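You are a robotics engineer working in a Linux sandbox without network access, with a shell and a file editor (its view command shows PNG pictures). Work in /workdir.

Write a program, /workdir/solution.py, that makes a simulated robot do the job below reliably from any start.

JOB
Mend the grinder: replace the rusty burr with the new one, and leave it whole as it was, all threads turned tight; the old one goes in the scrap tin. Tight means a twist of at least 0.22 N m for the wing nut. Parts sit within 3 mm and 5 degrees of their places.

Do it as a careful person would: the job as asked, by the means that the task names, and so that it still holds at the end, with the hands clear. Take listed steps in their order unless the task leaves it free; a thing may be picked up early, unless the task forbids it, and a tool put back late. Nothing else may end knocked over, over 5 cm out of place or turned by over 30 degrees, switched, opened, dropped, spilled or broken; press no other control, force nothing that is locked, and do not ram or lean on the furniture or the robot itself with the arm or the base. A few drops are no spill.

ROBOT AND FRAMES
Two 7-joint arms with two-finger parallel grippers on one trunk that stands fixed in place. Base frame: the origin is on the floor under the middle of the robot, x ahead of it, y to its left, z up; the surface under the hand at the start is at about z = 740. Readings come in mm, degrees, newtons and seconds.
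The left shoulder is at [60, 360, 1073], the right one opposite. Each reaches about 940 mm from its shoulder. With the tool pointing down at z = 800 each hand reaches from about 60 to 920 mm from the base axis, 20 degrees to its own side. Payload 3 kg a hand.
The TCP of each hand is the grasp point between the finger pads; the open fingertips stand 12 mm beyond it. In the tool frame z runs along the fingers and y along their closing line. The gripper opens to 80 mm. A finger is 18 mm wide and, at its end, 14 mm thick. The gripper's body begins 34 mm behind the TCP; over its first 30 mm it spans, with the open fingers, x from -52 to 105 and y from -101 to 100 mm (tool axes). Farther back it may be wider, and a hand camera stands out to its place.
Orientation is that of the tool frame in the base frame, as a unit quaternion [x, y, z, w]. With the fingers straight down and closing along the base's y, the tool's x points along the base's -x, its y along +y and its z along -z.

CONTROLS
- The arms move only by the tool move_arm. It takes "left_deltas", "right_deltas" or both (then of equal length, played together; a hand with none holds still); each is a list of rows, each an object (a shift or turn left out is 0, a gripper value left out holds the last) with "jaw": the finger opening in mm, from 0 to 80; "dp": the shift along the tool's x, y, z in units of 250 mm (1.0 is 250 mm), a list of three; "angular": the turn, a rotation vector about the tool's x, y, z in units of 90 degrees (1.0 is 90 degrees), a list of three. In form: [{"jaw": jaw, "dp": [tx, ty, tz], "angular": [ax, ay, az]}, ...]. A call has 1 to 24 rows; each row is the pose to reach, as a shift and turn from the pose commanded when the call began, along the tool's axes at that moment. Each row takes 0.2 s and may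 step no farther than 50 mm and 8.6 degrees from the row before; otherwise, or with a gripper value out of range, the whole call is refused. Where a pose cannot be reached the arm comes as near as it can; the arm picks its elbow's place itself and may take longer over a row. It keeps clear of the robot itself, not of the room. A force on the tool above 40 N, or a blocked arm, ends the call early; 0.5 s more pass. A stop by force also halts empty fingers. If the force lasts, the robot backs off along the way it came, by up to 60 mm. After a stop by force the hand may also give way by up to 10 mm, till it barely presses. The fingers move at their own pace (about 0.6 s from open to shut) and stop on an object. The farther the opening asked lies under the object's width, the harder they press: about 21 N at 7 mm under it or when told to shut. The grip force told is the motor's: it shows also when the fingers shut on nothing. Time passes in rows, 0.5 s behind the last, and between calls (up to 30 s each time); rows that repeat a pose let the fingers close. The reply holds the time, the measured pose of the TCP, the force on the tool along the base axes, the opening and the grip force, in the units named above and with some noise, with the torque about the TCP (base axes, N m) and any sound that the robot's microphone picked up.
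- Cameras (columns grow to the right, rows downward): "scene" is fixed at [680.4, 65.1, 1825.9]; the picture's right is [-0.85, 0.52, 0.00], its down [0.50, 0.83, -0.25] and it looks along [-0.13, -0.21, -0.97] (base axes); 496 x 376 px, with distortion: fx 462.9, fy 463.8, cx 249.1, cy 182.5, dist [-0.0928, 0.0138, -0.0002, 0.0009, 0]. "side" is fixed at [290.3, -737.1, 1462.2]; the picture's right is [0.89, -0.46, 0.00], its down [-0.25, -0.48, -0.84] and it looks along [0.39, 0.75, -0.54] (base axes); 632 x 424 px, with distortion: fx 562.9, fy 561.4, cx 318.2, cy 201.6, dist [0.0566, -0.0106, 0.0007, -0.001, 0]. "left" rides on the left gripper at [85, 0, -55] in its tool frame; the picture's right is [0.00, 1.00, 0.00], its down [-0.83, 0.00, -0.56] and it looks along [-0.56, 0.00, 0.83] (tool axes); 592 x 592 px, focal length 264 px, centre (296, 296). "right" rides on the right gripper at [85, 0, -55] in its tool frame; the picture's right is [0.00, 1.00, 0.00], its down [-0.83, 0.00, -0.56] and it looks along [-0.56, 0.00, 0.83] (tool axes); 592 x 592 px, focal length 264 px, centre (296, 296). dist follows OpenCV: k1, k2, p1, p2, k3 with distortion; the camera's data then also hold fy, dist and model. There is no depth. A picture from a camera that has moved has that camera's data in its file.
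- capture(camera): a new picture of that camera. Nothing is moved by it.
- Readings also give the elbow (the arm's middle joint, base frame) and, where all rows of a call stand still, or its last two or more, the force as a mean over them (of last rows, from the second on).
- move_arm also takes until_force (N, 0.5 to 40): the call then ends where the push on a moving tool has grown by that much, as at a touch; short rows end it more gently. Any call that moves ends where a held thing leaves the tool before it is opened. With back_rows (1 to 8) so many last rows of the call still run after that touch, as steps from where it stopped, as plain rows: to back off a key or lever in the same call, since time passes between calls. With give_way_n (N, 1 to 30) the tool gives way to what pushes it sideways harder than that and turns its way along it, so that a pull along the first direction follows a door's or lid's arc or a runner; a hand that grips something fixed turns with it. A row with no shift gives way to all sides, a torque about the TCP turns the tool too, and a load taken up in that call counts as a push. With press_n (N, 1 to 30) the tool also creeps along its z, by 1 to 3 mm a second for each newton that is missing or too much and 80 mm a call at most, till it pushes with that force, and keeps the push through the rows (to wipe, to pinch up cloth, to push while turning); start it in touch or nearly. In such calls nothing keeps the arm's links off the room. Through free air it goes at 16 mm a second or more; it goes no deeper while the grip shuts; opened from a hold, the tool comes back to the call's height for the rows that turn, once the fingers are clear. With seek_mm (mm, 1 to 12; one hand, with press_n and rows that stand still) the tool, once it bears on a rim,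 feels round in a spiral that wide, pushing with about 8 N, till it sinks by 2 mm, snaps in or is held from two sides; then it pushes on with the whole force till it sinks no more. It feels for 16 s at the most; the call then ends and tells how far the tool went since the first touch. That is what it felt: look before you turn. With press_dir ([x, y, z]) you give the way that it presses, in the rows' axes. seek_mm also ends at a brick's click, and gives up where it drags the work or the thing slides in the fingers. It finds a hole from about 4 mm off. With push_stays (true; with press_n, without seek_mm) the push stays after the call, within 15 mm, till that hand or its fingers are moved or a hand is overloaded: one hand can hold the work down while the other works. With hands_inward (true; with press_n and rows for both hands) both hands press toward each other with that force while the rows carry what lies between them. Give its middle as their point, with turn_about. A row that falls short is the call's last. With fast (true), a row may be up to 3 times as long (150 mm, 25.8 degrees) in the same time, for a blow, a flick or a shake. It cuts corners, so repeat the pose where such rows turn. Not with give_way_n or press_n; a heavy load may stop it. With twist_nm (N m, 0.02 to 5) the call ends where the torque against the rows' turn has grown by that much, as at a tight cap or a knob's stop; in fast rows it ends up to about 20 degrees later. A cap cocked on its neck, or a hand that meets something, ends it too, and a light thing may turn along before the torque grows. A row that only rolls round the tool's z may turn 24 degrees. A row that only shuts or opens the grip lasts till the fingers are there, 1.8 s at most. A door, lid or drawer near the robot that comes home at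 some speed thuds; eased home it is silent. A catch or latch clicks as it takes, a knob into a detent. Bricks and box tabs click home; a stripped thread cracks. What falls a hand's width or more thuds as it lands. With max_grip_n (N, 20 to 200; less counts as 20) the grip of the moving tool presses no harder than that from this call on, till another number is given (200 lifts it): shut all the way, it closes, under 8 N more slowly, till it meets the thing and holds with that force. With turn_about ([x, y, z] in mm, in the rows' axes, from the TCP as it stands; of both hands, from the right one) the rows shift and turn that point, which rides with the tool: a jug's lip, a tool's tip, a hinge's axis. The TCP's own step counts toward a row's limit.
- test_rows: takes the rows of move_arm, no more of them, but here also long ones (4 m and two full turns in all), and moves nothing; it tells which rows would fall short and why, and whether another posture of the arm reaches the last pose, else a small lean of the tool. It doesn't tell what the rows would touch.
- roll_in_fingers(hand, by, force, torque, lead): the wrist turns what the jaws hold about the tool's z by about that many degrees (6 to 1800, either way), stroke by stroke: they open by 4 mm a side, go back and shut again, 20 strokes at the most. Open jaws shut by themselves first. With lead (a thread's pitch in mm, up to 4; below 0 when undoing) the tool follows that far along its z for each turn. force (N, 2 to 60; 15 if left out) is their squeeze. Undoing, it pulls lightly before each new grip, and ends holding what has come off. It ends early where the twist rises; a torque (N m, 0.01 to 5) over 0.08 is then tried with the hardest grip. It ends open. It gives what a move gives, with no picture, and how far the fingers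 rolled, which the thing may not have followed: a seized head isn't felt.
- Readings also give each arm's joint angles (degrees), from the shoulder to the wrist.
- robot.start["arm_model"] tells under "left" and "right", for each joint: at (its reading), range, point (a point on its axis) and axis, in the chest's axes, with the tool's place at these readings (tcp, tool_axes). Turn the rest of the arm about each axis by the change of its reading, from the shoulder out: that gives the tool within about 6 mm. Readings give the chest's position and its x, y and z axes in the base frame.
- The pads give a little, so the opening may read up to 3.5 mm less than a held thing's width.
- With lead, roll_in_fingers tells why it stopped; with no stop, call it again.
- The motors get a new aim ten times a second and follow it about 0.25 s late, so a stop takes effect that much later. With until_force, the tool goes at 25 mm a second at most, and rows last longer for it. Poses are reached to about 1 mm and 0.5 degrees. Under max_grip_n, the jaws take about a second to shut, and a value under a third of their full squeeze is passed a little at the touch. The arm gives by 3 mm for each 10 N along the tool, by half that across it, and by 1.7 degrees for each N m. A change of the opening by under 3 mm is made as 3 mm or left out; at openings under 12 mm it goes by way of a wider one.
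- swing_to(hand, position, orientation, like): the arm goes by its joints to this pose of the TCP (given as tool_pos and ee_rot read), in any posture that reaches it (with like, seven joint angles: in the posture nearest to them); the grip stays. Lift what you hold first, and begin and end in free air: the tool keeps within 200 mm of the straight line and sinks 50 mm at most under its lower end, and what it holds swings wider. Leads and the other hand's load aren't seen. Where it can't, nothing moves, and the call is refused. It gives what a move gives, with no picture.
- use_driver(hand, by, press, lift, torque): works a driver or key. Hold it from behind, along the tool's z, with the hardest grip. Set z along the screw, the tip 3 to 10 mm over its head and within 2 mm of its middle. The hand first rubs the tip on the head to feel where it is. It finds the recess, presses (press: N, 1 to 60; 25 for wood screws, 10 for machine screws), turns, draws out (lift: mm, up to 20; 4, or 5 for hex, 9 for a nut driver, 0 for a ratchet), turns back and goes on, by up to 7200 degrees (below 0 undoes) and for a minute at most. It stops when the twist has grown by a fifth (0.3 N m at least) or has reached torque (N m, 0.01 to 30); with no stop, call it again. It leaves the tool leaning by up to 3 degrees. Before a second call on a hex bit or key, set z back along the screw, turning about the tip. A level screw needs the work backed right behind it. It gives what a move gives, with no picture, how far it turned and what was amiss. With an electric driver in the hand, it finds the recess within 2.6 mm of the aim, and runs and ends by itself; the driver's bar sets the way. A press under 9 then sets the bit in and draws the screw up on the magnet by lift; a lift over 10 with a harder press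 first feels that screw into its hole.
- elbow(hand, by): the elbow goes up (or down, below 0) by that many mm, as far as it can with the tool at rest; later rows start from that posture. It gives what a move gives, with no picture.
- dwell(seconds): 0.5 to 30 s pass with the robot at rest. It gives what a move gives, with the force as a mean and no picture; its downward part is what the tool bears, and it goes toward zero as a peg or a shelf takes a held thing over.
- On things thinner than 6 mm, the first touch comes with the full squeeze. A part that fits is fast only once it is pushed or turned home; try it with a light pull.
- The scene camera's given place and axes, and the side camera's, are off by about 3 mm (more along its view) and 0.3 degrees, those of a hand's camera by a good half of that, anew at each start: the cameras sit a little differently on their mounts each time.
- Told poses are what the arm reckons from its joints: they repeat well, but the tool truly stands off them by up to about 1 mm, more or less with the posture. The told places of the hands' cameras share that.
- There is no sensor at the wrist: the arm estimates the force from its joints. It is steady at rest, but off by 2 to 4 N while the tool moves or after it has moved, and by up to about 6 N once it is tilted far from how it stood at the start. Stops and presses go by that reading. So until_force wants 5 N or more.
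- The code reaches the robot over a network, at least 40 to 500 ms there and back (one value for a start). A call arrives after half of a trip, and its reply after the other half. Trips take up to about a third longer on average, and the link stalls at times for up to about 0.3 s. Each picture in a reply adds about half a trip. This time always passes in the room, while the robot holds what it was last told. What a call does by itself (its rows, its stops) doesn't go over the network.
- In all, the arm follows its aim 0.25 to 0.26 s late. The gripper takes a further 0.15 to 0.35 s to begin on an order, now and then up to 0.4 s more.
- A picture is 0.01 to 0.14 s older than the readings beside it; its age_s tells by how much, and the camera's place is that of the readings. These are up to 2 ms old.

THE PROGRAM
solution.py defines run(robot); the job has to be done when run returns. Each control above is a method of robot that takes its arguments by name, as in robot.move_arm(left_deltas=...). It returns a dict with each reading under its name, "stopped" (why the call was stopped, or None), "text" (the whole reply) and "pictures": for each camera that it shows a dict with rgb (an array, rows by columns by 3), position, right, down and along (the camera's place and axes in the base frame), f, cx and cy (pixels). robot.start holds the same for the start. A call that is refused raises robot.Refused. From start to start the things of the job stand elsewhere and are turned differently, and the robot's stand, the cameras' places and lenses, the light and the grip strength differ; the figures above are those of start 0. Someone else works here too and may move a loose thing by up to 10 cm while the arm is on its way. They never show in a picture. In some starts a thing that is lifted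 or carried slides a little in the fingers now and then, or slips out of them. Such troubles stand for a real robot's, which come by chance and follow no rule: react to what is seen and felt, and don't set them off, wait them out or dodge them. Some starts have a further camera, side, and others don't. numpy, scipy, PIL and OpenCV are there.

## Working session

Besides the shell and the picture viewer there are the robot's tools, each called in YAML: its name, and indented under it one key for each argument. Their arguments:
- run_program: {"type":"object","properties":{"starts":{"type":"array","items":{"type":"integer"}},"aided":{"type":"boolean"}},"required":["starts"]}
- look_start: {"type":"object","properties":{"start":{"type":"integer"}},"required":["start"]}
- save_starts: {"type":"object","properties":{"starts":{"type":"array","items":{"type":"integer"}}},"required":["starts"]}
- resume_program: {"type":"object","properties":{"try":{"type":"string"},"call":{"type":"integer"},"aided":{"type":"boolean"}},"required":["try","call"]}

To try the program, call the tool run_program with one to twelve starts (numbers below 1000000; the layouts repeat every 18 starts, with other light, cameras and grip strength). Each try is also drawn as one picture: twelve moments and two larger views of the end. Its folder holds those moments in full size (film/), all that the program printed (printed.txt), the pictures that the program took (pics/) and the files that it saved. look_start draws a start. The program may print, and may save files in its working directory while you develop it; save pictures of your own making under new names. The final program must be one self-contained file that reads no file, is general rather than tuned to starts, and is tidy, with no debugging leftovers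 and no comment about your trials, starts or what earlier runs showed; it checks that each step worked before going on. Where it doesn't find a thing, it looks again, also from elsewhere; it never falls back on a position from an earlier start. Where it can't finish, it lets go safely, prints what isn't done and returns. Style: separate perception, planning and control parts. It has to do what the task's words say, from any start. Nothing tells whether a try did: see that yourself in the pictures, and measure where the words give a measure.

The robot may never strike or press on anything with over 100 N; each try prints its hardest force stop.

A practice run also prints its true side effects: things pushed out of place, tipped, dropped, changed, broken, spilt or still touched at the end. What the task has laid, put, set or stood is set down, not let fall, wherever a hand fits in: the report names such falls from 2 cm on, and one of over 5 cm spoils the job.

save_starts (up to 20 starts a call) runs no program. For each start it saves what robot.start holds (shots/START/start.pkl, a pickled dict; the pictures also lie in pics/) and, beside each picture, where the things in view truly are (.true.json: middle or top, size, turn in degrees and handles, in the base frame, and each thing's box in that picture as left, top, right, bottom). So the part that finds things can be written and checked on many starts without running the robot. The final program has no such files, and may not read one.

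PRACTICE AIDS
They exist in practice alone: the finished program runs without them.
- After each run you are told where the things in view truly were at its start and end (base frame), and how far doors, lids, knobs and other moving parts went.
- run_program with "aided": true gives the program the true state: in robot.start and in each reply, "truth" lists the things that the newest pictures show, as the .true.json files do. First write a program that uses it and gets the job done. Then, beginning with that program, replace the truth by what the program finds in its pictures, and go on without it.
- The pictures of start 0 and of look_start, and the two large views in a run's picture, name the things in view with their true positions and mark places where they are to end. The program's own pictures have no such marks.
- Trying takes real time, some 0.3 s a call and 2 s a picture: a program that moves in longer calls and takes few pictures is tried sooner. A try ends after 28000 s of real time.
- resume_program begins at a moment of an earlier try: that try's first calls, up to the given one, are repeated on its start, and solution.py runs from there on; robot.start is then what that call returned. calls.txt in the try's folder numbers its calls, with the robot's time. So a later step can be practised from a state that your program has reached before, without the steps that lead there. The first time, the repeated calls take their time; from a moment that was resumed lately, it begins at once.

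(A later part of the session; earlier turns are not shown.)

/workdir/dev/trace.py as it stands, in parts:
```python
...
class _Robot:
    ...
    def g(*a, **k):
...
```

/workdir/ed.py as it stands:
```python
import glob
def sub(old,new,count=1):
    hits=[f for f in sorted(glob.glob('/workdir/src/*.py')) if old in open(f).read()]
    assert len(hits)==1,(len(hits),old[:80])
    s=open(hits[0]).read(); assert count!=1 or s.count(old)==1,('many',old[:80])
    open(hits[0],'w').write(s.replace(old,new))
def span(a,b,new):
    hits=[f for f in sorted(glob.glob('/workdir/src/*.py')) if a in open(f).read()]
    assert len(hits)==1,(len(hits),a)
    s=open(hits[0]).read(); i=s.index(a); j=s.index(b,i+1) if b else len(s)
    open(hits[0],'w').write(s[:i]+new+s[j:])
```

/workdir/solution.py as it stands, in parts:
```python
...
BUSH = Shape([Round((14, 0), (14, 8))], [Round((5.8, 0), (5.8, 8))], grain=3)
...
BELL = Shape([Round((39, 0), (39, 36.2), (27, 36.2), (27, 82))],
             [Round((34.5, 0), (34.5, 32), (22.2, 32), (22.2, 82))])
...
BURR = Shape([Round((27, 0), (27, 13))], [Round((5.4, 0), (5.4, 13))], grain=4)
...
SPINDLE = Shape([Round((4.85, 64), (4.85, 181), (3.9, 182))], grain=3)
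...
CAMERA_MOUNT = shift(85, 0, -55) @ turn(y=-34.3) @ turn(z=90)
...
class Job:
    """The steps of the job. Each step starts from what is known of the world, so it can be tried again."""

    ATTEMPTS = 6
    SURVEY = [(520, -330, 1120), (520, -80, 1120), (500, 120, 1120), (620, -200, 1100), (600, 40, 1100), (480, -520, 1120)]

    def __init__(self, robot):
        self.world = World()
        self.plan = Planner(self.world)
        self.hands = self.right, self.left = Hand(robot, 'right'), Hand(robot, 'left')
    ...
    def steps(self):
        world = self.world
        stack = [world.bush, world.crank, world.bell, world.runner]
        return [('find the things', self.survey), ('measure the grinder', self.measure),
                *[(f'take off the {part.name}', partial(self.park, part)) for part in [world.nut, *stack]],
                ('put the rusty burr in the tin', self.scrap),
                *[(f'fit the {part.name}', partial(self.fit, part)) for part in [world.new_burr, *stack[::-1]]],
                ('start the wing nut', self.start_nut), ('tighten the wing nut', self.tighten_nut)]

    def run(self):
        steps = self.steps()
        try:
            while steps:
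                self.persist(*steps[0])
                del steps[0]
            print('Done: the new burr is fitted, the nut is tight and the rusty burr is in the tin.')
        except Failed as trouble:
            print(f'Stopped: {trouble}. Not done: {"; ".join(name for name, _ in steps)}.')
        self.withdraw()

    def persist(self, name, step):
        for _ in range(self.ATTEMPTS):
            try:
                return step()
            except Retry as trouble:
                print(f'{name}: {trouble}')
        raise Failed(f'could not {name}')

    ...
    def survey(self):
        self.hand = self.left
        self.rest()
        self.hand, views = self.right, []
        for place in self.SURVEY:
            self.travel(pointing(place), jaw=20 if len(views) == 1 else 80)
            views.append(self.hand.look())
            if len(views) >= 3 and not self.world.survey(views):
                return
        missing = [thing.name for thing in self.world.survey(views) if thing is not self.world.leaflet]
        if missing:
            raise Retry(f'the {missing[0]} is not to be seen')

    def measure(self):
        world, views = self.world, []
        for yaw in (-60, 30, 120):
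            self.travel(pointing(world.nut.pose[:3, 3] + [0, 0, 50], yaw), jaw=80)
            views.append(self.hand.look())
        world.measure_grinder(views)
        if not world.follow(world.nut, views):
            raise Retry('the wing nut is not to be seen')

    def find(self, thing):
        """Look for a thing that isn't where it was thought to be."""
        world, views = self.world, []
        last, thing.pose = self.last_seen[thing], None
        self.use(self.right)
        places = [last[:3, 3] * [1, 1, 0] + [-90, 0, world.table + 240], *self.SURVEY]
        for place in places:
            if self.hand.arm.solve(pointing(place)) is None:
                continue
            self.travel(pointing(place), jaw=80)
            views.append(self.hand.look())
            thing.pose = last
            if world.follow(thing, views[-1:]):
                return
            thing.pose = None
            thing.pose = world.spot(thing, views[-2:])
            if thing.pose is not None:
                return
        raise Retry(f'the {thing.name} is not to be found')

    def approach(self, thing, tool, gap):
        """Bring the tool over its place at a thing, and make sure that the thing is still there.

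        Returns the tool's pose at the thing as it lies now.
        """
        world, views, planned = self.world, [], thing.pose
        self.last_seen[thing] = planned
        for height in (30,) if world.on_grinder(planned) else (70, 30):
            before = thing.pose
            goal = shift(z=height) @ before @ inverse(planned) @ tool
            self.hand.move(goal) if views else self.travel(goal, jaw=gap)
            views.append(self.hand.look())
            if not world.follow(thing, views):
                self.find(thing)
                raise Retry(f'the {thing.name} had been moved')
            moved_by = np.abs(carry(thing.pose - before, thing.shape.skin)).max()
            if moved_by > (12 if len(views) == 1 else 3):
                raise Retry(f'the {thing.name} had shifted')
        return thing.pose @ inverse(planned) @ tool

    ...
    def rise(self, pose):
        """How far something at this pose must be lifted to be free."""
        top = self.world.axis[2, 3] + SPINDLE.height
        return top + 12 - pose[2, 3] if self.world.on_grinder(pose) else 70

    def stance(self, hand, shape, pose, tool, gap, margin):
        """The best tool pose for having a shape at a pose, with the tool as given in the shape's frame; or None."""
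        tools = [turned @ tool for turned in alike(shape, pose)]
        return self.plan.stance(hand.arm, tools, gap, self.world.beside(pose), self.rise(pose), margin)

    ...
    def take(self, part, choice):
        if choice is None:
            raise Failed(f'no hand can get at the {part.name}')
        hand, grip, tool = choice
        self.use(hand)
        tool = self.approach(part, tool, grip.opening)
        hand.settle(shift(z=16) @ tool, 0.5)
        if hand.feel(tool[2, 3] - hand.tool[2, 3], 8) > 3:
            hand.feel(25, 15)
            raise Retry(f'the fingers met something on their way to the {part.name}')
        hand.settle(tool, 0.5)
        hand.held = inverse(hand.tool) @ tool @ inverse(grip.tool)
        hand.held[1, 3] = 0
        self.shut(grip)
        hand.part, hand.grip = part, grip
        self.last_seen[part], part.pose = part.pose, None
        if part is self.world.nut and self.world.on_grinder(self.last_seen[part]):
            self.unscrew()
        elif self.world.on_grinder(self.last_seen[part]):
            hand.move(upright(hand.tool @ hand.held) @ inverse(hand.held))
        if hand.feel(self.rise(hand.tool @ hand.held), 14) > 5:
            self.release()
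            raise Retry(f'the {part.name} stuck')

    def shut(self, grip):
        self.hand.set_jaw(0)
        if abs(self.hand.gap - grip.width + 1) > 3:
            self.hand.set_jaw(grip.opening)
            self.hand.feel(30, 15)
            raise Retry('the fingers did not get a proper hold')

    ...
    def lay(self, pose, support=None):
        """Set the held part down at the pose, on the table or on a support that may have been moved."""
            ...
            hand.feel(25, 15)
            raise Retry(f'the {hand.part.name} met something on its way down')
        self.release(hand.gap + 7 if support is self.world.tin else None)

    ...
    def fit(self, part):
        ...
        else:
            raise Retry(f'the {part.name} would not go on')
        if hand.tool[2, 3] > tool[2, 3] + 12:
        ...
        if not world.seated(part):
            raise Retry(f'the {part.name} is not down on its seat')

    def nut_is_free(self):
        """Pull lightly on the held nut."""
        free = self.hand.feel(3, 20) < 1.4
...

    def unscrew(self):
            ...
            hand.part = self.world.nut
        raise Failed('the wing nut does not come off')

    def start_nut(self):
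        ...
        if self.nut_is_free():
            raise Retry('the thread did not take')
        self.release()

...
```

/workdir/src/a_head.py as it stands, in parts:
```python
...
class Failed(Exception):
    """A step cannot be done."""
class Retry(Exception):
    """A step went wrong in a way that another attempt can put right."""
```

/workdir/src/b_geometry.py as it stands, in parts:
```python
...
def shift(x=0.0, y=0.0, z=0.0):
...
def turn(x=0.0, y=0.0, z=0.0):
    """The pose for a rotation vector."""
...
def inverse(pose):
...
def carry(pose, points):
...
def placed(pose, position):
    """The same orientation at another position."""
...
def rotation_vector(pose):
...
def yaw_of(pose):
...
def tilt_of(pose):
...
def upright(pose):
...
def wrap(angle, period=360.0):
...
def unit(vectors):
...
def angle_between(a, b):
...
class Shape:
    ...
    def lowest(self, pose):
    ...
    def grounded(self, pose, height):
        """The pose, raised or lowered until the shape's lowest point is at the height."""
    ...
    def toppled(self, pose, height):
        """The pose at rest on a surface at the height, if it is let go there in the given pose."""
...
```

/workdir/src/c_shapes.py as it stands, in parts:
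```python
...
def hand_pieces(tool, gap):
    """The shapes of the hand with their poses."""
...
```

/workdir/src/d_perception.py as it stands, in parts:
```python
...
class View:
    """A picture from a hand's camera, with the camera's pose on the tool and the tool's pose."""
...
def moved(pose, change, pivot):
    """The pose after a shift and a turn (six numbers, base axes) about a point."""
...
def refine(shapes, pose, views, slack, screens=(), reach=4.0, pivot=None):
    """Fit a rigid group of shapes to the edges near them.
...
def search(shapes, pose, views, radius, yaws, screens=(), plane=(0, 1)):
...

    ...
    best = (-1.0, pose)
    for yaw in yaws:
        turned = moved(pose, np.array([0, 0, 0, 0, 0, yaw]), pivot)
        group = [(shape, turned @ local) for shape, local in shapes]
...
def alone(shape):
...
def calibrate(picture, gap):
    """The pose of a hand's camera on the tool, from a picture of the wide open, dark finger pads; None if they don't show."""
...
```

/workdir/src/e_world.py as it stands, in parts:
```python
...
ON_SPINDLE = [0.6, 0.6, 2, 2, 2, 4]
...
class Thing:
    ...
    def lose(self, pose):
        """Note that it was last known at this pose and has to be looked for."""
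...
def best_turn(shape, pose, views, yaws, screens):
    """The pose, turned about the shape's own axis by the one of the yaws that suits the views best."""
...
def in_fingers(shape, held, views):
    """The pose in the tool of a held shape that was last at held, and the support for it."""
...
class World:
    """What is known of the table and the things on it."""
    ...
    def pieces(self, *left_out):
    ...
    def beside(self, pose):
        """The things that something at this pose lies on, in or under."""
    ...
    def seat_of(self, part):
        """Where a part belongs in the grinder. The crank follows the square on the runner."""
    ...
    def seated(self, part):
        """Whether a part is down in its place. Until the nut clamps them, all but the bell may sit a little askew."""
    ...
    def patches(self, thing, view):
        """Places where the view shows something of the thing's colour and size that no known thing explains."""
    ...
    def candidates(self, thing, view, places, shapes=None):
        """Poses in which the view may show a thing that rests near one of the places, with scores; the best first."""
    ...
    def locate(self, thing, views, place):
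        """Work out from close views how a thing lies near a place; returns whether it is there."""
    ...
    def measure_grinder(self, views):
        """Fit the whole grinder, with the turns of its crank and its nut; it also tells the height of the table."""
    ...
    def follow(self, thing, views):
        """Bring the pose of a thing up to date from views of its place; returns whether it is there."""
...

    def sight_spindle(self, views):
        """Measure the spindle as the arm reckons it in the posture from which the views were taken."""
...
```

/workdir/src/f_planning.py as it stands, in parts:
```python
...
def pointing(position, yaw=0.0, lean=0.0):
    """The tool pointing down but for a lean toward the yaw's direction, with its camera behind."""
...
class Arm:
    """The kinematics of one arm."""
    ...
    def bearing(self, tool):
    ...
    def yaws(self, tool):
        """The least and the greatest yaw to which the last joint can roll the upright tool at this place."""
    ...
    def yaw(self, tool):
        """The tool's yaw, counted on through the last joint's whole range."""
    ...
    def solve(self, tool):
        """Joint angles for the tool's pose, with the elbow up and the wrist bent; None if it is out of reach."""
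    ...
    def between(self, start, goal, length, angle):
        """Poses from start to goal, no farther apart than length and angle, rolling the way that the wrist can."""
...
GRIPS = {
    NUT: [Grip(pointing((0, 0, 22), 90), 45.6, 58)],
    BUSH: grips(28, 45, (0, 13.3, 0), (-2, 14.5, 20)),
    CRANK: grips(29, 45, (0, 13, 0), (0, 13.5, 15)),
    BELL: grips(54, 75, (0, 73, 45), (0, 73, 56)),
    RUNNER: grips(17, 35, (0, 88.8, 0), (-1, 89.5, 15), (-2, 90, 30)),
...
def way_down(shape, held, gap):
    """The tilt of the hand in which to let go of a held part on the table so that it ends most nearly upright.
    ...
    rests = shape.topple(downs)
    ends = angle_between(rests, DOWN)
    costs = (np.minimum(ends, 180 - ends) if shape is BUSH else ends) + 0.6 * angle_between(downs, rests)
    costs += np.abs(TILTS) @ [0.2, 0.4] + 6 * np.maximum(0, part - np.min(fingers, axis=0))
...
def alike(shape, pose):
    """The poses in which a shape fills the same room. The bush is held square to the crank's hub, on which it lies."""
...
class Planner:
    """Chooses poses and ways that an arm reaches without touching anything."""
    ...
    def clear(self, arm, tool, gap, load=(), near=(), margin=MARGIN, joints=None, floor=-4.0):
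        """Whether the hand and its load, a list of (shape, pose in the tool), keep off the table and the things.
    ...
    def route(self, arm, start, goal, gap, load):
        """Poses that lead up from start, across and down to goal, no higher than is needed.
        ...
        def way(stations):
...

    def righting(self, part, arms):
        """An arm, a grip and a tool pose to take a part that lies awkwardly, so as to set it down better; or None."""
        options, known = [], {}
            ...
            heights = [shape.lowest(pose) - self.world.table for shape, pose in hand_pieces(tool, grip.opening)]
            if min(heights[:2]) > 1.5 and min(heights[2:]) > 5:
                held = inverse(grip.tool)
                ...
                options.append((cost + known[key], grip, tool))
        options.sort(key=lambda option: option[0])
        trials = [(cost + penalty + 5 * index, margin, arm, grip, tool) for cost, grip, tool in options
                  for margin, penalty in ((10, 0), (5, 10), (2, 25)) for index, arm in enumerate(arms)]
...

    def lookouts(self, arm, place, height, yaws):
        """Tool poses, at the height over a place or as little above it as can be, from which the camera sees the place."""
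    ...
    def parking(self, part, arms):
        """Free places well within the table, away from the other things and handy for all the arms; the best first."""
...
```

```bash
cd /workdir; cat > src/g_control.py <<'E'


# ======================================================================================
# Control: moving one hand, feeling with it and looking through its camera
# ======================================================================================

class Hand:
    """One arm with its gripper and its camera."""

    def __init__(self, robot, side):
        self.robot, self.side, self.arm = robot, side, Arm(robot.start, side)
        self.mounts = []                # measurements of the camera's pose on the tool
        self.part = self.held = self.grip = None    # what it holds, that part's pose in the tool, and how
        self.read(robot.start)
        self.aim = self.tool            # the pose last commanded

    @property
    def load(self):
        return [(self.part.shape, self.held)] if self.part else []

    @property
    def contorted(self):
        """Whether the wrist has folded over, which leaves it little room to move."""
        return self.joints[5] < 0 or abs(self.joints[4]) > 140

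    def read(self, reply):
        self.tool = shift(*reply[f'{self.side}_tool_pos'])
        self.tool[:3, :3] = Rotation.from_quat(reply[f'{self.side}_ee_rot']).as_matrix()
        self.gap = reply[f'{self.side}_finger_gap']
        self.twist = reply[f'{self.side}_wrist_torque'][2]
        self.joints = np.array(reply[f'{self.side}_joint angles'])

    def call(self, control, **arguments):
        """Use one of the robot's controls; returns why it stopped, if it did."""
        try:
            reply = getattr(self.robot, control)(**arguments)
        except self.robot.Refused as refusal:
            raise Retry(f'the robot refused a move ({refusal})') from refusal
        self.read(reply)
        return reply['stopped']

    def play(self, poses, jaw=None, **limits):
        """Go through the poses and come to rest; returns whether nothing stopped the hand."""
        poses = [*poses, poses[-1], poses[-1]]
        while poses:
            batch, poses = poses[:24], poses[24:]
            rows, turned = [], np.zeros(3)
            for step in inverse(self.aim) @ batch:
                rotation = rotation_vector(step)
                turned = rotation - 360 * unit(rotation) if rotation @ turned < -90 ** 2 else rotation
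                rows.append({'dp': (step[:3, 3] / 250).tolist(), 'angular': (turned / 90).tolist()})
            if jaw is not None:
                rows[0]['jaw'] = float(jaw)
            stopped = self.call('move_arm', **{f'{self.side}_deltas': rows}, **limits)
            stopped = stopped or np.linalg.norm((self.tool - batch[-1])[:3, 3]) > 6
            self.aim = self.tool if stopped else batch[-1]
            if self.part and self.gap < max(self.grip.width - 5, 1.5):
                self.note_slip()
            if stopped:
                return False
        return True

    def note_slip(self):
        """The fingers have closed on: find out whether they still hold the part."""
        part = self.part
        self.call('dwell', seconds=1.0)
        if self.gap > 1.5:
            self.grip = self.grip._replace(width=self.gap + 1)
            raise Retry(f'the {part.name} has shifted in the fingers')
        self.part = None
        part.lose(self.tool @ self.held)
        raise Retry(f'the {part.name} slipped out of the fingers')

    def move(self, *goals, jaw=None):
        """Go through free air, in straight lines."""
        pace, poses = (25, 5) if self.part else (40, 7), [self.aim]
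        for goal in goals:
            if not np.allclose(goal, poses[-1], atol=1e-3):
                poses += self.arm.between(poses[-1], goal, *pace)
        if (poses[1:] or jaw) and not self.play(poses[1:] or poses, jaw):
            raise Retry('the hand was held up on its way')

    def settle(self, goal, within=0.25):
        """Go to a pose and work off the arm's small errors."""
        self.move(goal)
        for _ in range(3):
            error = (goal - self.tool)[:3, 3]
            if np.linalg.norm(error[:2]) < within:
                break
            self.play([shift(*error) @ self.aim])

    def feel(self, distance, force=6.0):
        """Go up or down by the distance, but no farther than a touch; returns how much of the way is left."""
        goal = shift(z=distance) @ self.aim
        height = self.tool[2, 3] + distance
        self.play(self.arm.between(self.aim, goal, 1.5 if abs(distance) < 25 else 5, 5), until_force=force)
        return abs(self.tool[2, 3] - height)

    def roll(self, angle, rise=0.0, step=22.5, jaw=None, **limits):
        """Turn the upright tool anticlockwise about its own axis, once the fingers are at the given opening."""
        count = int(np.ceil(abs(angle) / step)) or 1
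        shares = np.arange(1, count + 1) / count
        opening = [] if jaw is None else [self.aim]
        return self.play(opening + [self.aim @ shift(z=-rise * t) @ turn(z=-angle * t) for t in shares], jaw, **limits)

    def turn_held(self, angle, rise=0.0):
        """Turn the held part anticlockwise about the vertical through its foot."""
        foot = shift(*(self.aim @ self.held)[:3, 3])
        count = int(np.ceil(abs(angle) / 7.5)) or 1
        shares = np.arange(1, count + 1) / count
        return self.play([foot @ shift(z=rise * t) @ turn(z=angle * t) @ inverse(foot) @ self.aim for t in shares])

    def unfold(self, goal):
        """Rise as far as the arm will, and swing it to the goal in its ordinary posture."""
        self.play(self.arm.between(self.aim, shift(z=200) @ self.aim, 25, 5))
        self.call('swing_to', hand=self.side, position=goal[:3, 3].tolist(), like=self.arm.solve(goal).tolist(),
                  orientation=Rotation.from_matrix(goal[:3, :3]).as_quat().tolist())
        self.aim = self.tool

    def set_jaw(self, jaw):
        self.play([self.aim], jaw)

    def look(self):
        picture = self.robot.capture(camera=self.side)['pictures'][self.side]
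        if len(self.mounts) < 5 and self.gap > 78:
            self.mounts += [mount for mount in [calibrate(picture, self.gap)] if mount is not None]
        mount = placed(self.mounts[0], np.median(self.mounts, axis=0)[:3, 3]) if self.mounts else CAMERA_MOUNT
        screens = hand_pieces(self.tool, self.gap)[:3] + [(shape, self.tool @ held) for shape, held in self.load]
        return View(picture, mount, self.tool, screens)
E
cat > src/h_job.py <<'E'


# ======================================================================================
# The job
# ======================================================================================

class Job:
    """The steps of the job. Each step starts from what is known of the world, so it can be tried again."""

    ATTEMPTS = 10
    SURVEY = [(520, -330, 1120), (520, -80, 1120), (500, 120, 1120), (620, -200, 1100), (600, 40, 1100), (480, -520, 1120)]
    AROUND = [(0, 0), (1.2, 0), (-1.2, 0), (0, 1.2), (0, -1.2), (2, 1.2), (-2, -1.2), (2, -1.2), (-2, 1.2)]
    PITCH = 1.5                         # of the spindle's thread
    TIGHT = 0.38                        # N m: the twist asked for, with room for the error of the reading

    def __init__(self, robot):
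        self.world = World()
        self.plan = Planner(self.world)
        self.hands = self.right, self.left = Hand(robot, 'right'), Hand(robot, 'left')
        self.hand = self.right          # the one at work
        self.threaded = False           # whether the nut has been started on its thread again

    def steps(self):
        world = self.world
        stack = [world.bush, world.crank, world.bell, world.runner]
        return [('find the things', self.survey), ('measure the grinder', self.measure),
                *[(f'take off the {part.name}', partial(self.park, part)) for part in [world.nut, *stack]],
                ('put the rusty burr in the tin', self.scrap),
                *[(f'fit the {part.name}', partial(self.fit, part)) for part in [world.new_burr, *stack[::-1]]],
                ('screw the wing nut tight', self.screw_on), ('check the work', self.check)]

    def run(self):
        steps = self.steps()
        try:
            while steps:
                self.persist(*steps[0])
                del steps[0]
            print('Done: the new burr is fitted, the nut is tight and the rusty burr is in the tin.')
        except Exception as trouble:
            print(f'Stopped: {trouble}. Not done: {"; ".join(name for name, _ in steps)}.')
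        for name, step in (('set down what is held', self.empty_hand), ('let go', self.let_go), ('withdraw', self.rest)):
            try:
                self.persist(name, step)
            except Failed as trouble:
                print(f'Stopped: {trouble}.')

    def persist(self, name, step):
        for _ in range(self.ATTEMPTS):
            try:
                return step()
            except Retry as trouble:
                print(f'{name}: {trouble}')
        raise Failed(f'could not {name}')

    # ---- getting about

    def resting(self):
        return pointing(self.hand.arm.shoulder * [1, 1.5, 1] + [400, 0, 40])

    def travel(self, goal, jaw=None):
        """Take the hand to a pose, over the things. The opening of the fingers changes only if they are empty."""
        hand = self.hand
        jaw = None if hand.part else jaw
        if hand.contorted:
            hand.unfold(self.resting())
        up, *across = self.plan.route(hand.arm, hand.aim, goal, max(hand.gap, jaw or 0), hand.load)
        hand.move(up)
        hand.move(*across, jaw=jaw)

    def look_from(self, tool, jaw=80):
        self.travel(tool, jaw)
        return self.hand.look()

    def rest(self):
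        """Take the hand at work out of the way."""
        self.travel(self.resting(), jaw=80)

    def use(self, hand):
        if hand is not self.hand:
            self.rest()
            self.hand = hand
        if not hand.mounts:
            self.look_from(self.resting())

    # ---- finding things

    def survey(self):
        self.hand = self.left
        self.rest()
        self.hand, views = self.right, []
        for place in self.SURVEY:
            views.append(self.look_from(pointing(place), jaw=20 if len(views) == 1 else 80))
            if len(views) >= 3 and not self.world.survey(views):
                return
        missing = [thing.name for thing in self.world.survey(views) if thing is not self.world.leaflet]
        if missing:
            raise Retry(f'the {missing[0]} is not to be seen')

    def grinder_views(self):
        top = carry(self.world.axis, [0, 0, self.world.nut.seat + 50])
        return [self.look_from(pointing(top, yaw)) for yaw in (-60, 30, 120)]

    def measure(self):
        views = self.grinder_views()
        self.world.measure_grinder(views)
        if not self.world.follow(self.world.nut, views):
            raise Retry('the wing nut is not to be seen')

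    def find(self, thing):
        """Make sure that a thing's pose is known: search round where it was lost, then all over the table."""
        if thing.pose is not None:
            return
        if not self.hand.part:
            self.use(self.right)
        world, arm, inspected = self.world, self.hand.arm, []
        last = carry(thing.lost_at, thing.shape.middle)
        for tool in itertools.chain(self.plan.lookouts(arm, last, 240, (0, 70, -70)),
                                    filter(lambda tool: arm.solve(tool) is not None, map(pointing, self.SURVEY)),
                                    self.plan.lookouts(arm, world.axis[:3, 3], 300, (100, -100, 150, -150))):
            view = self.look_from(tool)
            if world.on_spindle(thing, [view]):
                return
            for score, pose in world.candidates(thing, view, world.patches(thing, view)):
                place = carry(pose, thing.shape.middle)
                if score > thing.seen / 2 and all(np.linalg.norm(place - other) > 25 for other in inspected):
                    inspected.append(place)
                    lookouts = self.plan.lookouts(arm, place, 130, (0, 60, -60, 120, -120))
                    views = [self.look_from(tool) for tool in itertools.islice(lookouts, 2)]
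                    if world.locate(thing, views or [view], place):
                        return
        raise Retry(f'the {thing.name} is not to be found')

    def confirm(self, thing, views):
        """Bring a thing's pose up to date, or else note that it is lost."""
        if not self.world.follow(thing, views):
            thing.lose(thing.pose)
            raise Retry(f'the {thing.name} is not where it was')

    def approach(self, thing, tool, gap):
        """Bring the tool over its place at a thing, and make sure that the thing is still there.

        Returns the tool's pose at the thing as it lies now.
        """
        views, planned = [], thing.pose
        for height in (30,) if self.world.on_grinder(planned) else (70, 30):
            before = thing.pose
            goal = shift(z=height) @ before @ inverse(planned) @ tool
            if views:
                self.hand.move(goal)
            views.append(self.hand.look() if views else self.look_from(goal, gap))
            self.confirm(thing, views)
            if np.abs(carry(thing.pose - before, thing.shape.skin)).max() > (12 if len(views) == 1 else 4):
                raise Retry(f'the {thing.name} had shifted')
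        return thing.pose @ inverse(planned) @ tool

    # ---- choosing how to hold a part

    def rise(self, pose):
        """How far something at this pose must be lifted to be free."""
        top = self.world.axis[2, 3] + SPINDLE.height
        return top + 12 - pose[2, 3] if self.world.on_grinder(pose) else 70

    def stance(self, hand, shape, pose, tool, gap, margin):
        """The best tool pose for having a shape at a pose, with the tool as given in the shape's frame; or None."""
        if hand is not self.right and self.world.on_grinder(pose):
            return None
        tools = [turned @ tool for turned in alike(shape, pose)]
        return self.plan.stance(hand.arm, tools, gap, self.world.beside(pose), self.rise(pose), margin)

    def choose(self, shape, pose, goal=None):
        """A hand, a grip and a tool pose to take a standing part so that it can be put at the goal; or None."""
        for margin, grip, hand in itertools.product((10, 5, 2), GRIPS[shape], self.hands) if tilt_of(pose) < 10 else ():
            if goal is None or self.stance(hand, shape, goal, grip.tool, grip.width + 6, margin) is not None:
                tool = self.stance(hand, shape, pose, grip.tool, grip.opening, margin)
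                if tool is not None:
                    return hand, grip, tool
        return None

    def placing(self, pose):
        """The tool pose that has the held part at the pose, or None."""
        hand = self.hand
        tools = (self.stance(hand, hand.part.shape, pose, inverse(hand.held), hand.gap + 6, margin) for margin in (10, 5, 2))
        return next((tool for tool in tools if tool is not None), None)

    def stand(self, goal):
        """The place on top of the bell where a burr changes grips on its way to the goal; None if that won't do."""
        bell = self.world.bell
        self.find(bell)
        pose = bell.pose @ shift(z=BELL.height)
        return pose if tilt_of(pose) < 3 and self.choose(BURR, pose, goal) else None

    # ---- handling parts

    def fetch(self, part, goal):
        """Get the part into a hand that can put it at the goal; returns the tool's pose for that."""
        world = self.world
        for _ in range(self.ATTEMPTS):
            hand = self.hand
            if hand.part is part:
                if (tool := self.placing(goal)) is not None:
                    return tool
                stand = self.stand(goal) if part.shape is BURR else None
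                if stand is not None and (tool := self.placing(stand)) is not None:
                    self.lay(tool, world.bell)
            self.empty_hand()
            self.find(part)
            choice = self.choose(part.shape, part.pose, goal)
            if choice is None and part.shape is BURR:
                if self.stand(goal) is None and world.bell not in world.beside(part.pose):
                    self.park(world.bell)
                if (stand := self.stand(goal)) is not None:
                    choice = self.choose(BURR, part.pose, stand)
            self.take(part, choice)
        raise Failed(f'the {part.name} cannot be brought to its place')

    def park(self, part):
        """Stand a part on a free place on the table."""
        for _ in range(self.ATTEMPTS):
            if self.hand.part is not part:
                self.empty_hand()
                self.find(part)
                self.take(part)
            self.empty_hand()
            if part.stands:
                return
        raise Failed(f'the {part.name} cannot be stood up')

    def take(self, part, choice=None):
        """Pick up a part, as chosen or else in the way that is best for standing it on the table."""
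        choice = choice or self.choose(part.shape, part.pose) or self.plan.righting(part, self.hands)
        if choice is None:
            raise Failed(f'no hand can get at the {part.name}')
        hand, grip, tool = choice
        self.use(hand)
        tool = self.approach(part, tool, grip.opening)
        hand.settle(shift(z=16) @ tool, 0.5)
        if hand.feel(tool[2, 3] - hand.tool[2, 3], 8) > 3:
            hand.feel(25, 15)
            raise Retry(f'the fingers met something on their way to the {part.name}')
        hand.settle(tool, 0.5)
        off = inverse(hand.tool) @ tool
        hand.held = placed(off, off[:3, 3] * [1, 0, 1]) @ inverse(grip.tool)
        self.shut(grip)
        on_grinder = self.world.on_grinder(part.pose)
        hand.part, hand.grip, part.pose = part, grip, None
        if on_grinder and part is self.world.nut:
            self.unscrew()
        elif on_grinder:
            hand.move(upright(hand.tool @ hand.held) @ inverse(hand.held))
        if hand.feel(self.rise(hand.tool @ hand.held), 14) > 5:
            self.release()
            raise Retry(f'the {part.name} stuck')

    def shut(self, grip):
        self.hand.set_jaw(0)
        if abs(self.hand.gap - grip.width + 1) > 3:
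            self.hand.set_jaw(grip.opening)
            self.hand.feel(30, 15)
            raise Retry('the fingers did not get a proper hold')

    def release(self, opening=None, surface=None):
        """Let go, lift the hand and look whether the part stays as it was left, or as it must settle on a surface."""
        hand = self.hand
        part, hand.part = hand.part, None
        part.pose = hand.tool @ hand.held
        if surface is not None:
            part.pose = part.shape.toppled(part.pose, surface)
        hand.set_jaw(opening or hand.grip.opening)
        hand.feel(35, 15)
        self.confirm(part, [hand.look()])

    def check_hold(self, views):
        """Measure how the part sits in the fingers; returns whether it is seen there."""
        hand = self.hand
        held, support = in_fingers(hand.part.shape, hand.held, views)
        if support > 0.33:
            hand.held = held
        return support > 0.33

    def lay(self, tool, support=None):
        """Set the held part down with the tool at this pose, on the table or on a support that may have been moved."""
        hand = self.hand
        pose = tool @ hand.held
        view = self.look_from(shift(z=30) @ tool)
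        seen = self.check_hold([view])
        if support:
            pose = inverse(support.pose) @ pose
            self.confirm(support, [view])
            pose = support.pose @ pose
        tool = pose @ inverse(hand.held)
        if self.plan.stance(hand.arm, [tool], hand.gap + 6, self.world.beside(pose), 30, 1) is None:
            raise Retry(f'the {hand.part.name} has shifted in the fingers')
        hand.settle(shift(z=10 if seen else 30) @ tool, 0.5)
        if hand.feel(-16 if seen else -60) > 11 and seen:
            hand.feel(25, 15)
            raise Retry(f'the {hand.part.name} met something on its way down')
        self.release(hand.gap + 7 if support is self.world.tin else None, hand.part.shape.lowest(pose))

    def empty_hand(self):
        """Set down what the hand holds on a free place, as nearly upright as the grip allows."""
        hand = self.hand
        if hand.part:
            shape = hand.part.shape
            tilted = way_down(shape, hand.held, hand.gap)[1]
            tilted = shape.grounded(shift(*-carry(tilted, shape.middle)) @ tilted, 0.0)
            hands = self.hands if hand is self.left or shape in (BELL, BURR) else [hand]
            for place in self.plan.parking(hand.part, [each.arm for each in hands])[:120:3]:
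                tools = [shift(*place) @ turn(z=yaw) @ tilted @ inverse(hand.held) for yaw in range(0, 360, 15)]
                tool = self.plan.stance(hand.arm, tools, hand.grip.opening, (), 70, 20)
                if tool is not None:
                    return self.lay(tool)
            raise Failed(f'there is no room for the {hand.part.name}')

    def let_go(self):
        """The last resort for a part that could not be set down properly: lower it until it touches, and open."""
        hand = self.hand
        if hand.part:
            hand.feel(self.world.table - hand.tool[2, 3])
            hand.part = None
            hand.set_jaw(hand.grip.opening)

    # ---- the work on the grinder

    def scrap(self):
        tin = self.world.tin
        self.find(tin)
        self.lay(self.fetch(self.world.old_burr, tin.pose @ shift(z=4)), tin)

    def line_up(self, part, tool):
        """Hold the part over the spindle, with the tool turned as given, and measure both from two sides."""
        hand = self.hand
        over = shift(z=self.rise(tool @ hand.held)) @ tool
        views = [self.look_from(over @ shift(y=-25))]
        hand.move(over @ shift(y=25))
        views.append(hand.look())
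        self.world.sight_spindle(views)
        if part is self.world.crank:
            self.world.follow(self.world.runner, views)
        if not self.check_hold(views):
            self.empty_hand()
            raise Retry(f'the {part.name} did not sit well in the fingers')

    def aims(self, pose):
        """Tool poses that have the held part at the pose, and then at places ever farther round it."""
        hand = self.hand
        for x, y in self.AROUND:
            self.check_hold([hand.look()])
            tool = pose @ inverse(hand.held)
            yield shift(*carry(turn(z=hand.arm.yaw(tool)), [x, y, 0])) @ tool

    def fit(self, part):
        world = self.world
        seat = world.seat_of(part)
        tool = self.fetch(part, seat)
        hand = self.hand
        turned = inverse(seat) @ tool @ hand.held
        self.line_up(part, tool)
        seat = world.seat_of(part) @ turned
        if self.plan.stance(hand.arm, [seat @ inverse(hand.held)], hand.gap + 6, world.beside(seat), self.rise(seat), 1) is None:
            raise Retry(f'the {part.name} has shifted in the fingers')
        entry = {world.bell: 4, world.crank: 13}.get(part, SPINDLE.height - part.seat)
        hand.move(shift(z=self.rise(seat) - 4) @ seat @ inverse(hand.held))
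        if self.rise(seat) - entry > 20:
            hand.feel(entry + 12 - self.rise(seat), 8)
        for tool in self.aims(seat):
            hand.settle(shift(z=entry + 3) @ tool)
            hand.feel(-10)
            if hand.tool[2, 3] < tool[2, 3] + entry - 2.5:
                break
            hand.feel(7, 15)
        else:
            raise Retry(f'the {part.name} would not go on')
        if hand.tool[2, 3] > tool[2, 3] + 12:
            hand.feel(tool[2, 3] + 8 - hand.tool[2, 3], 10)
        hand.feel(tool[2, 3] - 5 - hand.tool[2, 3], 8)
        if part is world.crank:
            hand.turn_held(wrap(yaw_of(world.axis) - yaw_of(hand.tool @ hand.held)), 0.5)
        self.release()
        if not world.seated(part):
            raise Retry(f'the {part.name} is not down on its seat')

    def nut_is_free(self):
        """Pull lightly on the held nut."""
        free = self.hand.feel(3, 20) < 1.4
        if not free:
            self.hand.move(shift(z=-3) @ self.hand.aim)
        return free

    def unscrew(self):
        """Undo the nut, which the hand has gripped, by half turns until it comes off."""
        hand, nut = self.hand, self.world.nut
        end = hand.arm.yaws(hand.tool)[1] - 6
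        for _ in range(20):
            angle = end - hand.arm.yaw(hand.aim)
            hand.roll(angle, angle * self.PITCH / 360)
            if (hand.tool @ hand.held)[2, 3] > self.world.axis[2, 3] + SPINDLE.height - 3.5 and self.nut_is_free():
                return
            hand.part, nut.pose = None, hand.tool @ hand.held
            hand.roll(-180, jaw=hand.grip.opening)
            self.shut(hand.grip)
            hand.part, nut.pose = nut, None
        self.release()
        raise Failed('the wing nut does not come off')

    def start_nut(self):
        """Set the nut on the spindle and turn it as far as the wrist goes; the thread has to hold it against a pull."""
        world, nut = self.world, self.world.nut
        self.fetch(nut, world.seat_of(nut))
        hand = self.hand
        low, high = hand.arm.yaws(world.axis) + [12, -12]
        turned = turn(z=high - 90 - yaw_of(world.axis)) @ shift(z=SPINDLE.height)
        self.line_up(nut, world.spindle.pose @ turned @ inverse(hand.held))
        top = world.spindle.pose @ turned
        hand.move(shift(z=8) @ top @ inverse(hand.held))
        for tool in self.aims(top):
            hand.settle(shift(z=3) @ tool)
            hand.feel(-8, 5)
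            hand.turn_held(low - high, (low - high) * self.PITCH / 360)
            if not self.nut_is_free():
                return self.release()
            hand.feel(7, 15)
            hand.move(shift(z=8) @ tool)
        raise Retry('the thread did not take')

    def tighten_nut(self):
        """Drive the nut down with the half open fingers behind its wings; returns whether it came tight."""
        world, hand = self.world, self.hand
        low, high = hand.arm.yaws(world.axis) + [8, -8]
        over = pointing(carry(world.spindle.pose, [0, 0, world.nut.seat + 54]), high - (high - yaw_of(world.nut.pose)) % 180)
        self.travel(over, jaw=32)
        hand.settle(over, 0.5)
        if hand.feel(-30, 8) > 3:
            hand.feel(30, 15)
            return False
        twists = []                     # readings since the nut began to resist
        for _ in range(150):
            room = hand.arm.yaw(hand.aim) - low
            if len(twists) >= 3 and np.mean(twists[-3:]) > self.TIGHT:
                break
            if len(twists) >= 5 and np.mean(twists[-5:]) < 0.1:
                twists = []
            if room < (3 if twists else 45):
                hand.roll(25)
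                hand.roll(180, jaw=58)
                hand.roll(-21, jaw=32, step=4)
            elif twists:
                hand.roll(-2.5)
                twists.append(hand.twist)
            elif not hand.roll(-min(room - 40, 84), step=4, twist_nm=0.22) or hand.twist > 0.2:
                twists.append(hand.twist)
        hand.roll(20)
        hand.feel(35, 15)
        return len(twists) >= 3 and np.mean(twists[-3:]) > self.TIGHT

    def screw_on(self):
        world, nut = self.world, self.world.nut
        if not self.threaded:
            self.start_nut()
            self.threaded = True
        tight = self.tighten_nut()
        nut.lose(world.seat_of(nut))
        self.threaded = world.on_spindle(nut, self.grinder_views())
        if not (tight and world.seated(nut)):
            raise Retry('the wing nut is not down tight')

    def check(self):
        """Look once more at the grinder and into the tin."""
        world = self.world
        self.use(self.right)
        views = self.grinder_views()
        for part in (world.bell, world.crank, world.bush, world.nut):
            if not (world.follow(part, views) and world.seated(part)):
                raise Retry(f'the {part.name} is not seen in its place')


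def run(robot):
    Job(robot).run()
E
python3 - <<'E'
from ed import *
sub("costs = (np.minimum(ends, 180 - ends) if shape is BUSH else ends) + 0.6 * angle_between(downs, rests)","costs = angle_between(rests, DOWN) + 0.6 * angle_between(downs, rests)")
sub("    ends = angle_between(rests, DOWN)\n","")
sub('''    def righting(self, part, arms):
        """An arm, a grip''','''    def righting(self, part, hands):
        """A hand, a grip''')
sub("if min(heights[:2]) > 1.5 and","if min(heights[:2]) > 2.5 and")
span('''        options.sort(key=lambda option: option[0])
        trials''','''    def lookouts(''','''        trials = [(cost + penalty + 5 * index, margin, hand, grip, tool) for cost, grip, tool in options
                  for margin, penalty in ((10, 0), (5, 10), (2, 25)) for index, hand in enumerate(hands)]
        for _, margin, hand, grip, tool in sorted(trials, key=lambda trial: trial[0]):
            if self.stance(hand.arm, [tool], grip.opening, self.world.beside(part.pose), 70, margin) is not None:
                return hand, grip, tool
        return None

''')
sub('''        for yaw in yaws:
            for rise, back in''','''        for yaw in arm.bearing(shift(*place)) + np.array(yaws):
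            for rise, back in''')
sub('''    def sight_spindle(''','''    def on_spindle(self, part, views):
        """Look whether a lost part is on the spindle, if that is where it was lost; returns whether it is there."""
        if part.seat is None or np.linalg.norm((part.lost_at - self.axis)[:2, 3]) > 45:
            return False
        known, fits = self.pieces(part), []
        half = part.shape.period // 2
        for height in np.arange(part.seat, SPINDLE.height + 1, 3)[:6]:
            pose = best_turn(part.shape, self.axis @ shift(z=height), views, range(-half, half + 1, 4), known)
            fits.append(refine(alone(part.shape), pose, views, ON_SPINDLE, known, reach=3.0))
        pose, support = max(fits, key=lambda fit: fit[1])
        if support > part.seen:
            part.pose = pose
        return support > part.seen

    def sight_spindle(''')
E
cat > dry.py <<'E'
# kinematic dry run of the planning, no perception
from tl import *
import time,traceback
ST=pickle.load(open('shots/0/start.pkl','rb'))
class R:
    start=ST; Refused=KeyError
LOG=[]
def play(h,poses,jaw=None,**k):
    w=JOB.world
    for p in poses[::3]+poses[-1:]:
        if h.arm.solve(p) is None: LOG.append(f'noIK {p[:3,3].round()} y{h.arm.yaw(p):.0f} l{180-tilt_of(p):.0f}'); break
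    h.aim=h.tool=poses[-1]
    if jaw is not None: h.gap=jaw
    return True
def feel(h,d,force=6):
    if d<-15.9 and d>-16.1: d=-10
    h.aim=h.tool=shift(z=d)@h.aim; return 0
Hand.play=play; Hand.feel=feel; Hand.look=lambda h:None
World.follow=lambda *a:True; World.sight_spindle=lambda *a:None; Job.check_hold=lambda *a:True
def shut(j,g): j.hand.gap=g.width-1
Job.shut=shut; Job.unscrew=lambda j:j.hand.feel(12)
_take=Job.take
def take(j,p,c=None):
    _take(j,p,c); h=j.hand; LOG.append(f"{p.name[:5]}:{h.side[0]}{180-tilt_of(h.tool):.0f}")
Job.take=take
_lay=Job.lay
def lay(j,t,s=None):
    p=j.hand.part; _lay(j,t,s); LOG.append(f"->{s.name[:4] if s else '%.0f,%.0f'%tuple(p.pose[:2,3])}"+(f' t{tilt_of(t@j.hand.held):.0f}>{tilt_of(p.pose):.0f}' if tilt_of(t@j.hand.held)>2 else ''))
Job.lay=lay
def fit(j,p):
    seat=j.world.seat_of(p); t=j.fetch(p,seat); j.line_up(p,t); h=j.hand; h.move(shift(z=j.rise(seat))@t); h.move(t); j.release()
Job.fit=fit
def mk(s):
    global JOB
    JOB=j=Job(R); w=world(s); j.world=j.plan.world=w
    for t in w.things:
        if t is not w.leaflet:
            p=((carry(t.pose,t.shape.skin)[:,:2]-w.CORNER)/w.CELL).astype(int); m=np.zeros(w.CELLS,np.uint8); m[p[:,0],p[:,1]]=1; w.bare|=cv2.dilate(m,np.ones((11,11)))>0
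    for h in j.hands: h.mounts=[1]; j.hand=h; h.aim=h.tool=j.resting()
    j.hand=j.right; return j
if __name__=='__main__':
  for s in map(int,sys.argv[1:]):
    j=mk(s); LOG.clear(); t=time.time()
    try:
        for name,step in j.steps()[2:-2]: step()
    except (Failed,Retry) as e: LOG.append(f'FAIL {name}: {e}')
    print(s,' '.join(LOG),'%.0fs'%(time.time()-t),flush=True)
E
(python3 dry.py 0 1 2 3 4 5 6 7 8 > o1.txt 2>&1 &) ; python3 dry.py 9 10 11 12 13 14 15 16 17 > o2.txt 2>&1; sleep 15; cat o1.txt o2.txt | sed 's/wing :r0 //;s/bush:r0 //g;s/crank:r0 //g;s/runne:r0 //g' | cut -c1-330
```

```text
0 ->490,-60 ->590,-400 ->687,-543 bell:r45 ->450,40 ->510,-580 rusty:r56 ->bell rusty:r0 ->scra new b:r0 ->bell new b:r56 bell:r45 42s
1 ->570,-20 ->510,-100 ->714,-428 bell:r45 ->470,120 ->570,-360 rusty:r56 ->bell rusty:r0 ->scra new b:r0 ->bell new b:r56 noIK [ 574. -356. 1034.] y-130 l0 bell:r45 41s
2 ->570,60 ->570,-340 ->714,-388 bell:r45 ->450,-60 ->610,-520 rusty:r56 ->bell noIK [ 456. -211.  965.] y113 l38 noIK [ 459.  503. 1100.] y-6 l0 rusty:l0 ->scra noIK [ 469. -507. 1096.] y-2 l0 new b:r0 noIK [471. -58. 864.] y211 l0 ->bell noIK [450. -60. 899.] y251 l3 new b:r56 bell:r45 44s
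3 ->490,-20 ->570,60 ->678,-392 bell:r45 ->490,-180 ->550,-500 rusty:r56 ->bell noIK [ 486. -265.  949.] y115 l43 noIK [ 462.  502. 1102.] y-5 l0 rusty:l0 ->scra new b:l0 ->bell noIK [475. 180. 992.] y-45 l0 noIK [ 461. -528. 1106.] y5 l2 new b:r56 noIK [ 553. -492. 1034.] y-145 l0 bell:r45 42s
4 ->550,-240 ->490,-40 ->613,-443 bell:r45 ->450,60 ->730,-560 rusty:r56 ->bell rusty:r0 ->scra new b:r0 ->bell new b:r56 bell:r45 40s
5 ->570,-340 ->490,-20 ->518,128 bell:r45 ->470,-200 ->670,-480 rusty:r56 ->bell noIK [ 470. -307.  965.] y113 l38 noIK [ 461.  503. 1103.] y-5 l0 rusty:l0 ->scra new b:r24 ->bell noIK [ 472. -200.  899.] y33 l14 new b:r56 bell:r45 47s
6 ->630,20 ->490,-60 ->670,-433 bell:r45 ->510,140 ->530,-540 noIK [ 530. -540.  938.] y195 l0 rusty:r56 ->bell noIK [ 494. -105.  975.] y87 l36 noIK [ 463.  515. 1100.] y7 l0 rusty:l0 noIK [518. 139. 904.] y100 l0 ->scra noIK [ 462. -531. 1106.] y7 l0 new b:r0 noIK [ 530. -170.  859.] y221 l0 ->bell new b:r56 noIK [ 530. -540. 
7 ->570,-360 ->670,-420 ->502,52 bell:r45 ->470,-200 ->550,-540 rusty:r56 ->bell noIK [ 470. -307.  965.] y113 l38 noIK [ 461.  503. 1103.] y-5 l0 rusty:l0 ->scra new b:l0 ->bell noIK [465. 170. 992.] y-52 l0 noIK [ 461. -529. 1107.] y5 l2 new b:r56 bell:r45 44s
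8 ->530,120 ->510,-80 ->734,-288 bell:r45 ->410,-0 ->570,-340 rusty:r56 ->bell noIK [ 424. -119.  945.] y129 l44 noIK [ 459.  526. 1108.] y-7 l0 rusty:l0 noIK [434.  21. 901.] y-250 l0 ->scra noIK [ 546.  406. 1006.] y-26 l0 noIK [ 473. -509. 1093.] y5 l0 new b:r0 noIK [440. -19. 864.] y241 l0 ->bell new b:r56 noIK [ 576. -327. 
9 ->590,-20 ->670,-340 ->582,-228 bell:r45 ->550,140 ->730,-500 rusty:r56 ->bell noIK [ 517. -124.  981.] y74 l34 noIK [ 468.  507. 1096.] y-6 l0 rusty:l0 ->scra noIK [ 477. -508. 1099.] y4 l0 new b:r0 ->bell new b:r56 bell:r45 45s
10 ->570,-20 ->570,-360 ->714,-428 bell:r45 ->530,140 ->590,-540 rusty:r56 ->bell noIK [ 507. -105.  975.] y87 l36 noIK [ 466.  507. 1096.] y-6 l0 rusty:l0 ->scra new b:r5 ->bell new b:r56 bell:r45 70s
11 ->730,-340 ->630,-260 ->558,4 bell:r45 ->530,160 runne:r15 ->590,-420 rusty:r56 ->bell rusty:r0 ->scra new b:r0 ->bell new b:r56 runne:r15 bell:r45 noIK [ 847. -139.  947.] y-91 l0 noIK [ 847. -139.  978.] y89 l0 36s
12 ->490,-60 ->590,-400 ->558,68 bell:r45 ->450,80 ->710,-520 rusty:r56 ->bell noIK [455. -66. 949.] y115 l43 noIK [ 460.  528. 1107.] y-7 l0 rusty:l0 noIK [459.  80. 904.] y-250 l0 ->scra noIK [ 471. -506. 1098.] y5 l0 new b:r0 ->bell new b:r56 bell:r45 42s
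13 ->670,-240 ->570,-140 ->538,4 bell:r45 ->470,-140 ->750,-400 rusty:r56 ->bell noIK [ 470. -266.  965.] y113 l38 noIK [ 461.  502. 1101.] y-5 l0 rusty:l0 ->scra noIK [ 532.  395. 1006.] y-25 l0 noIK [ 482. -513. 1095.] y4 l1 new b:r15 ->bell new b:r56 noIK [ 796.  -41. 1023.] y90 l0 bell:r45 noIK [796. -41. 947.] y-90 l0 noIK 
14 ->490,-20 ->570,-340 ->714,-408 bell:r45 ->510,180 ->550,-500 rusty:r56 ->bell rusty:r0 ->scra new b:r0 ->bell new b:r56 noIK [ 553. -493. 1034.] y-145 l0 bell:r45 39s
15 ->510,-80 ->510,100 ->702,-332 bell:r45 ->490,-200 ->570,-440 rusty:r56 ->bell noIK [ 486. -281.  949.] y115 l43 noIK [ 462.  503. 1103.] y-4 l0 rusty:l0 ->scra new b:l0 ->bell noIK [475. 170. 992.] y-45 l0 noIK [ 461. -529. 1106.] y5 l2 new b:r56 bell:r45 46s
16 ->570,-440 ->670,-480 ->518,64 bell:r45 ->530,160 ->530,-600 noIK [ 557. -532.  898.] y32 l11 rusty:r56 ->bell rusty:r0 ->scra new b:r0 ->bell new b:r56 noIK [ 564. -515.  899.] y36 l13 bell:r45 39s
17 ->590,-400 ->510,-20 ->674,-568 bell:r45 ->510,160 ->510,-600 rusty:r56 ->bell rusty:r0 ->scra noIK [ 502. -435. 1072.] y14 l0 noIK [ 463.  503. 1099.] y-4 l0 new b:l0 noIK [510. 132. 864.] y-225 l0 ->bell noIK [509. 171. 877.] y-233 l0 noIK [ 462. -515. 1106.] y5 l2 new b:r56 bell:r45 42s
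```

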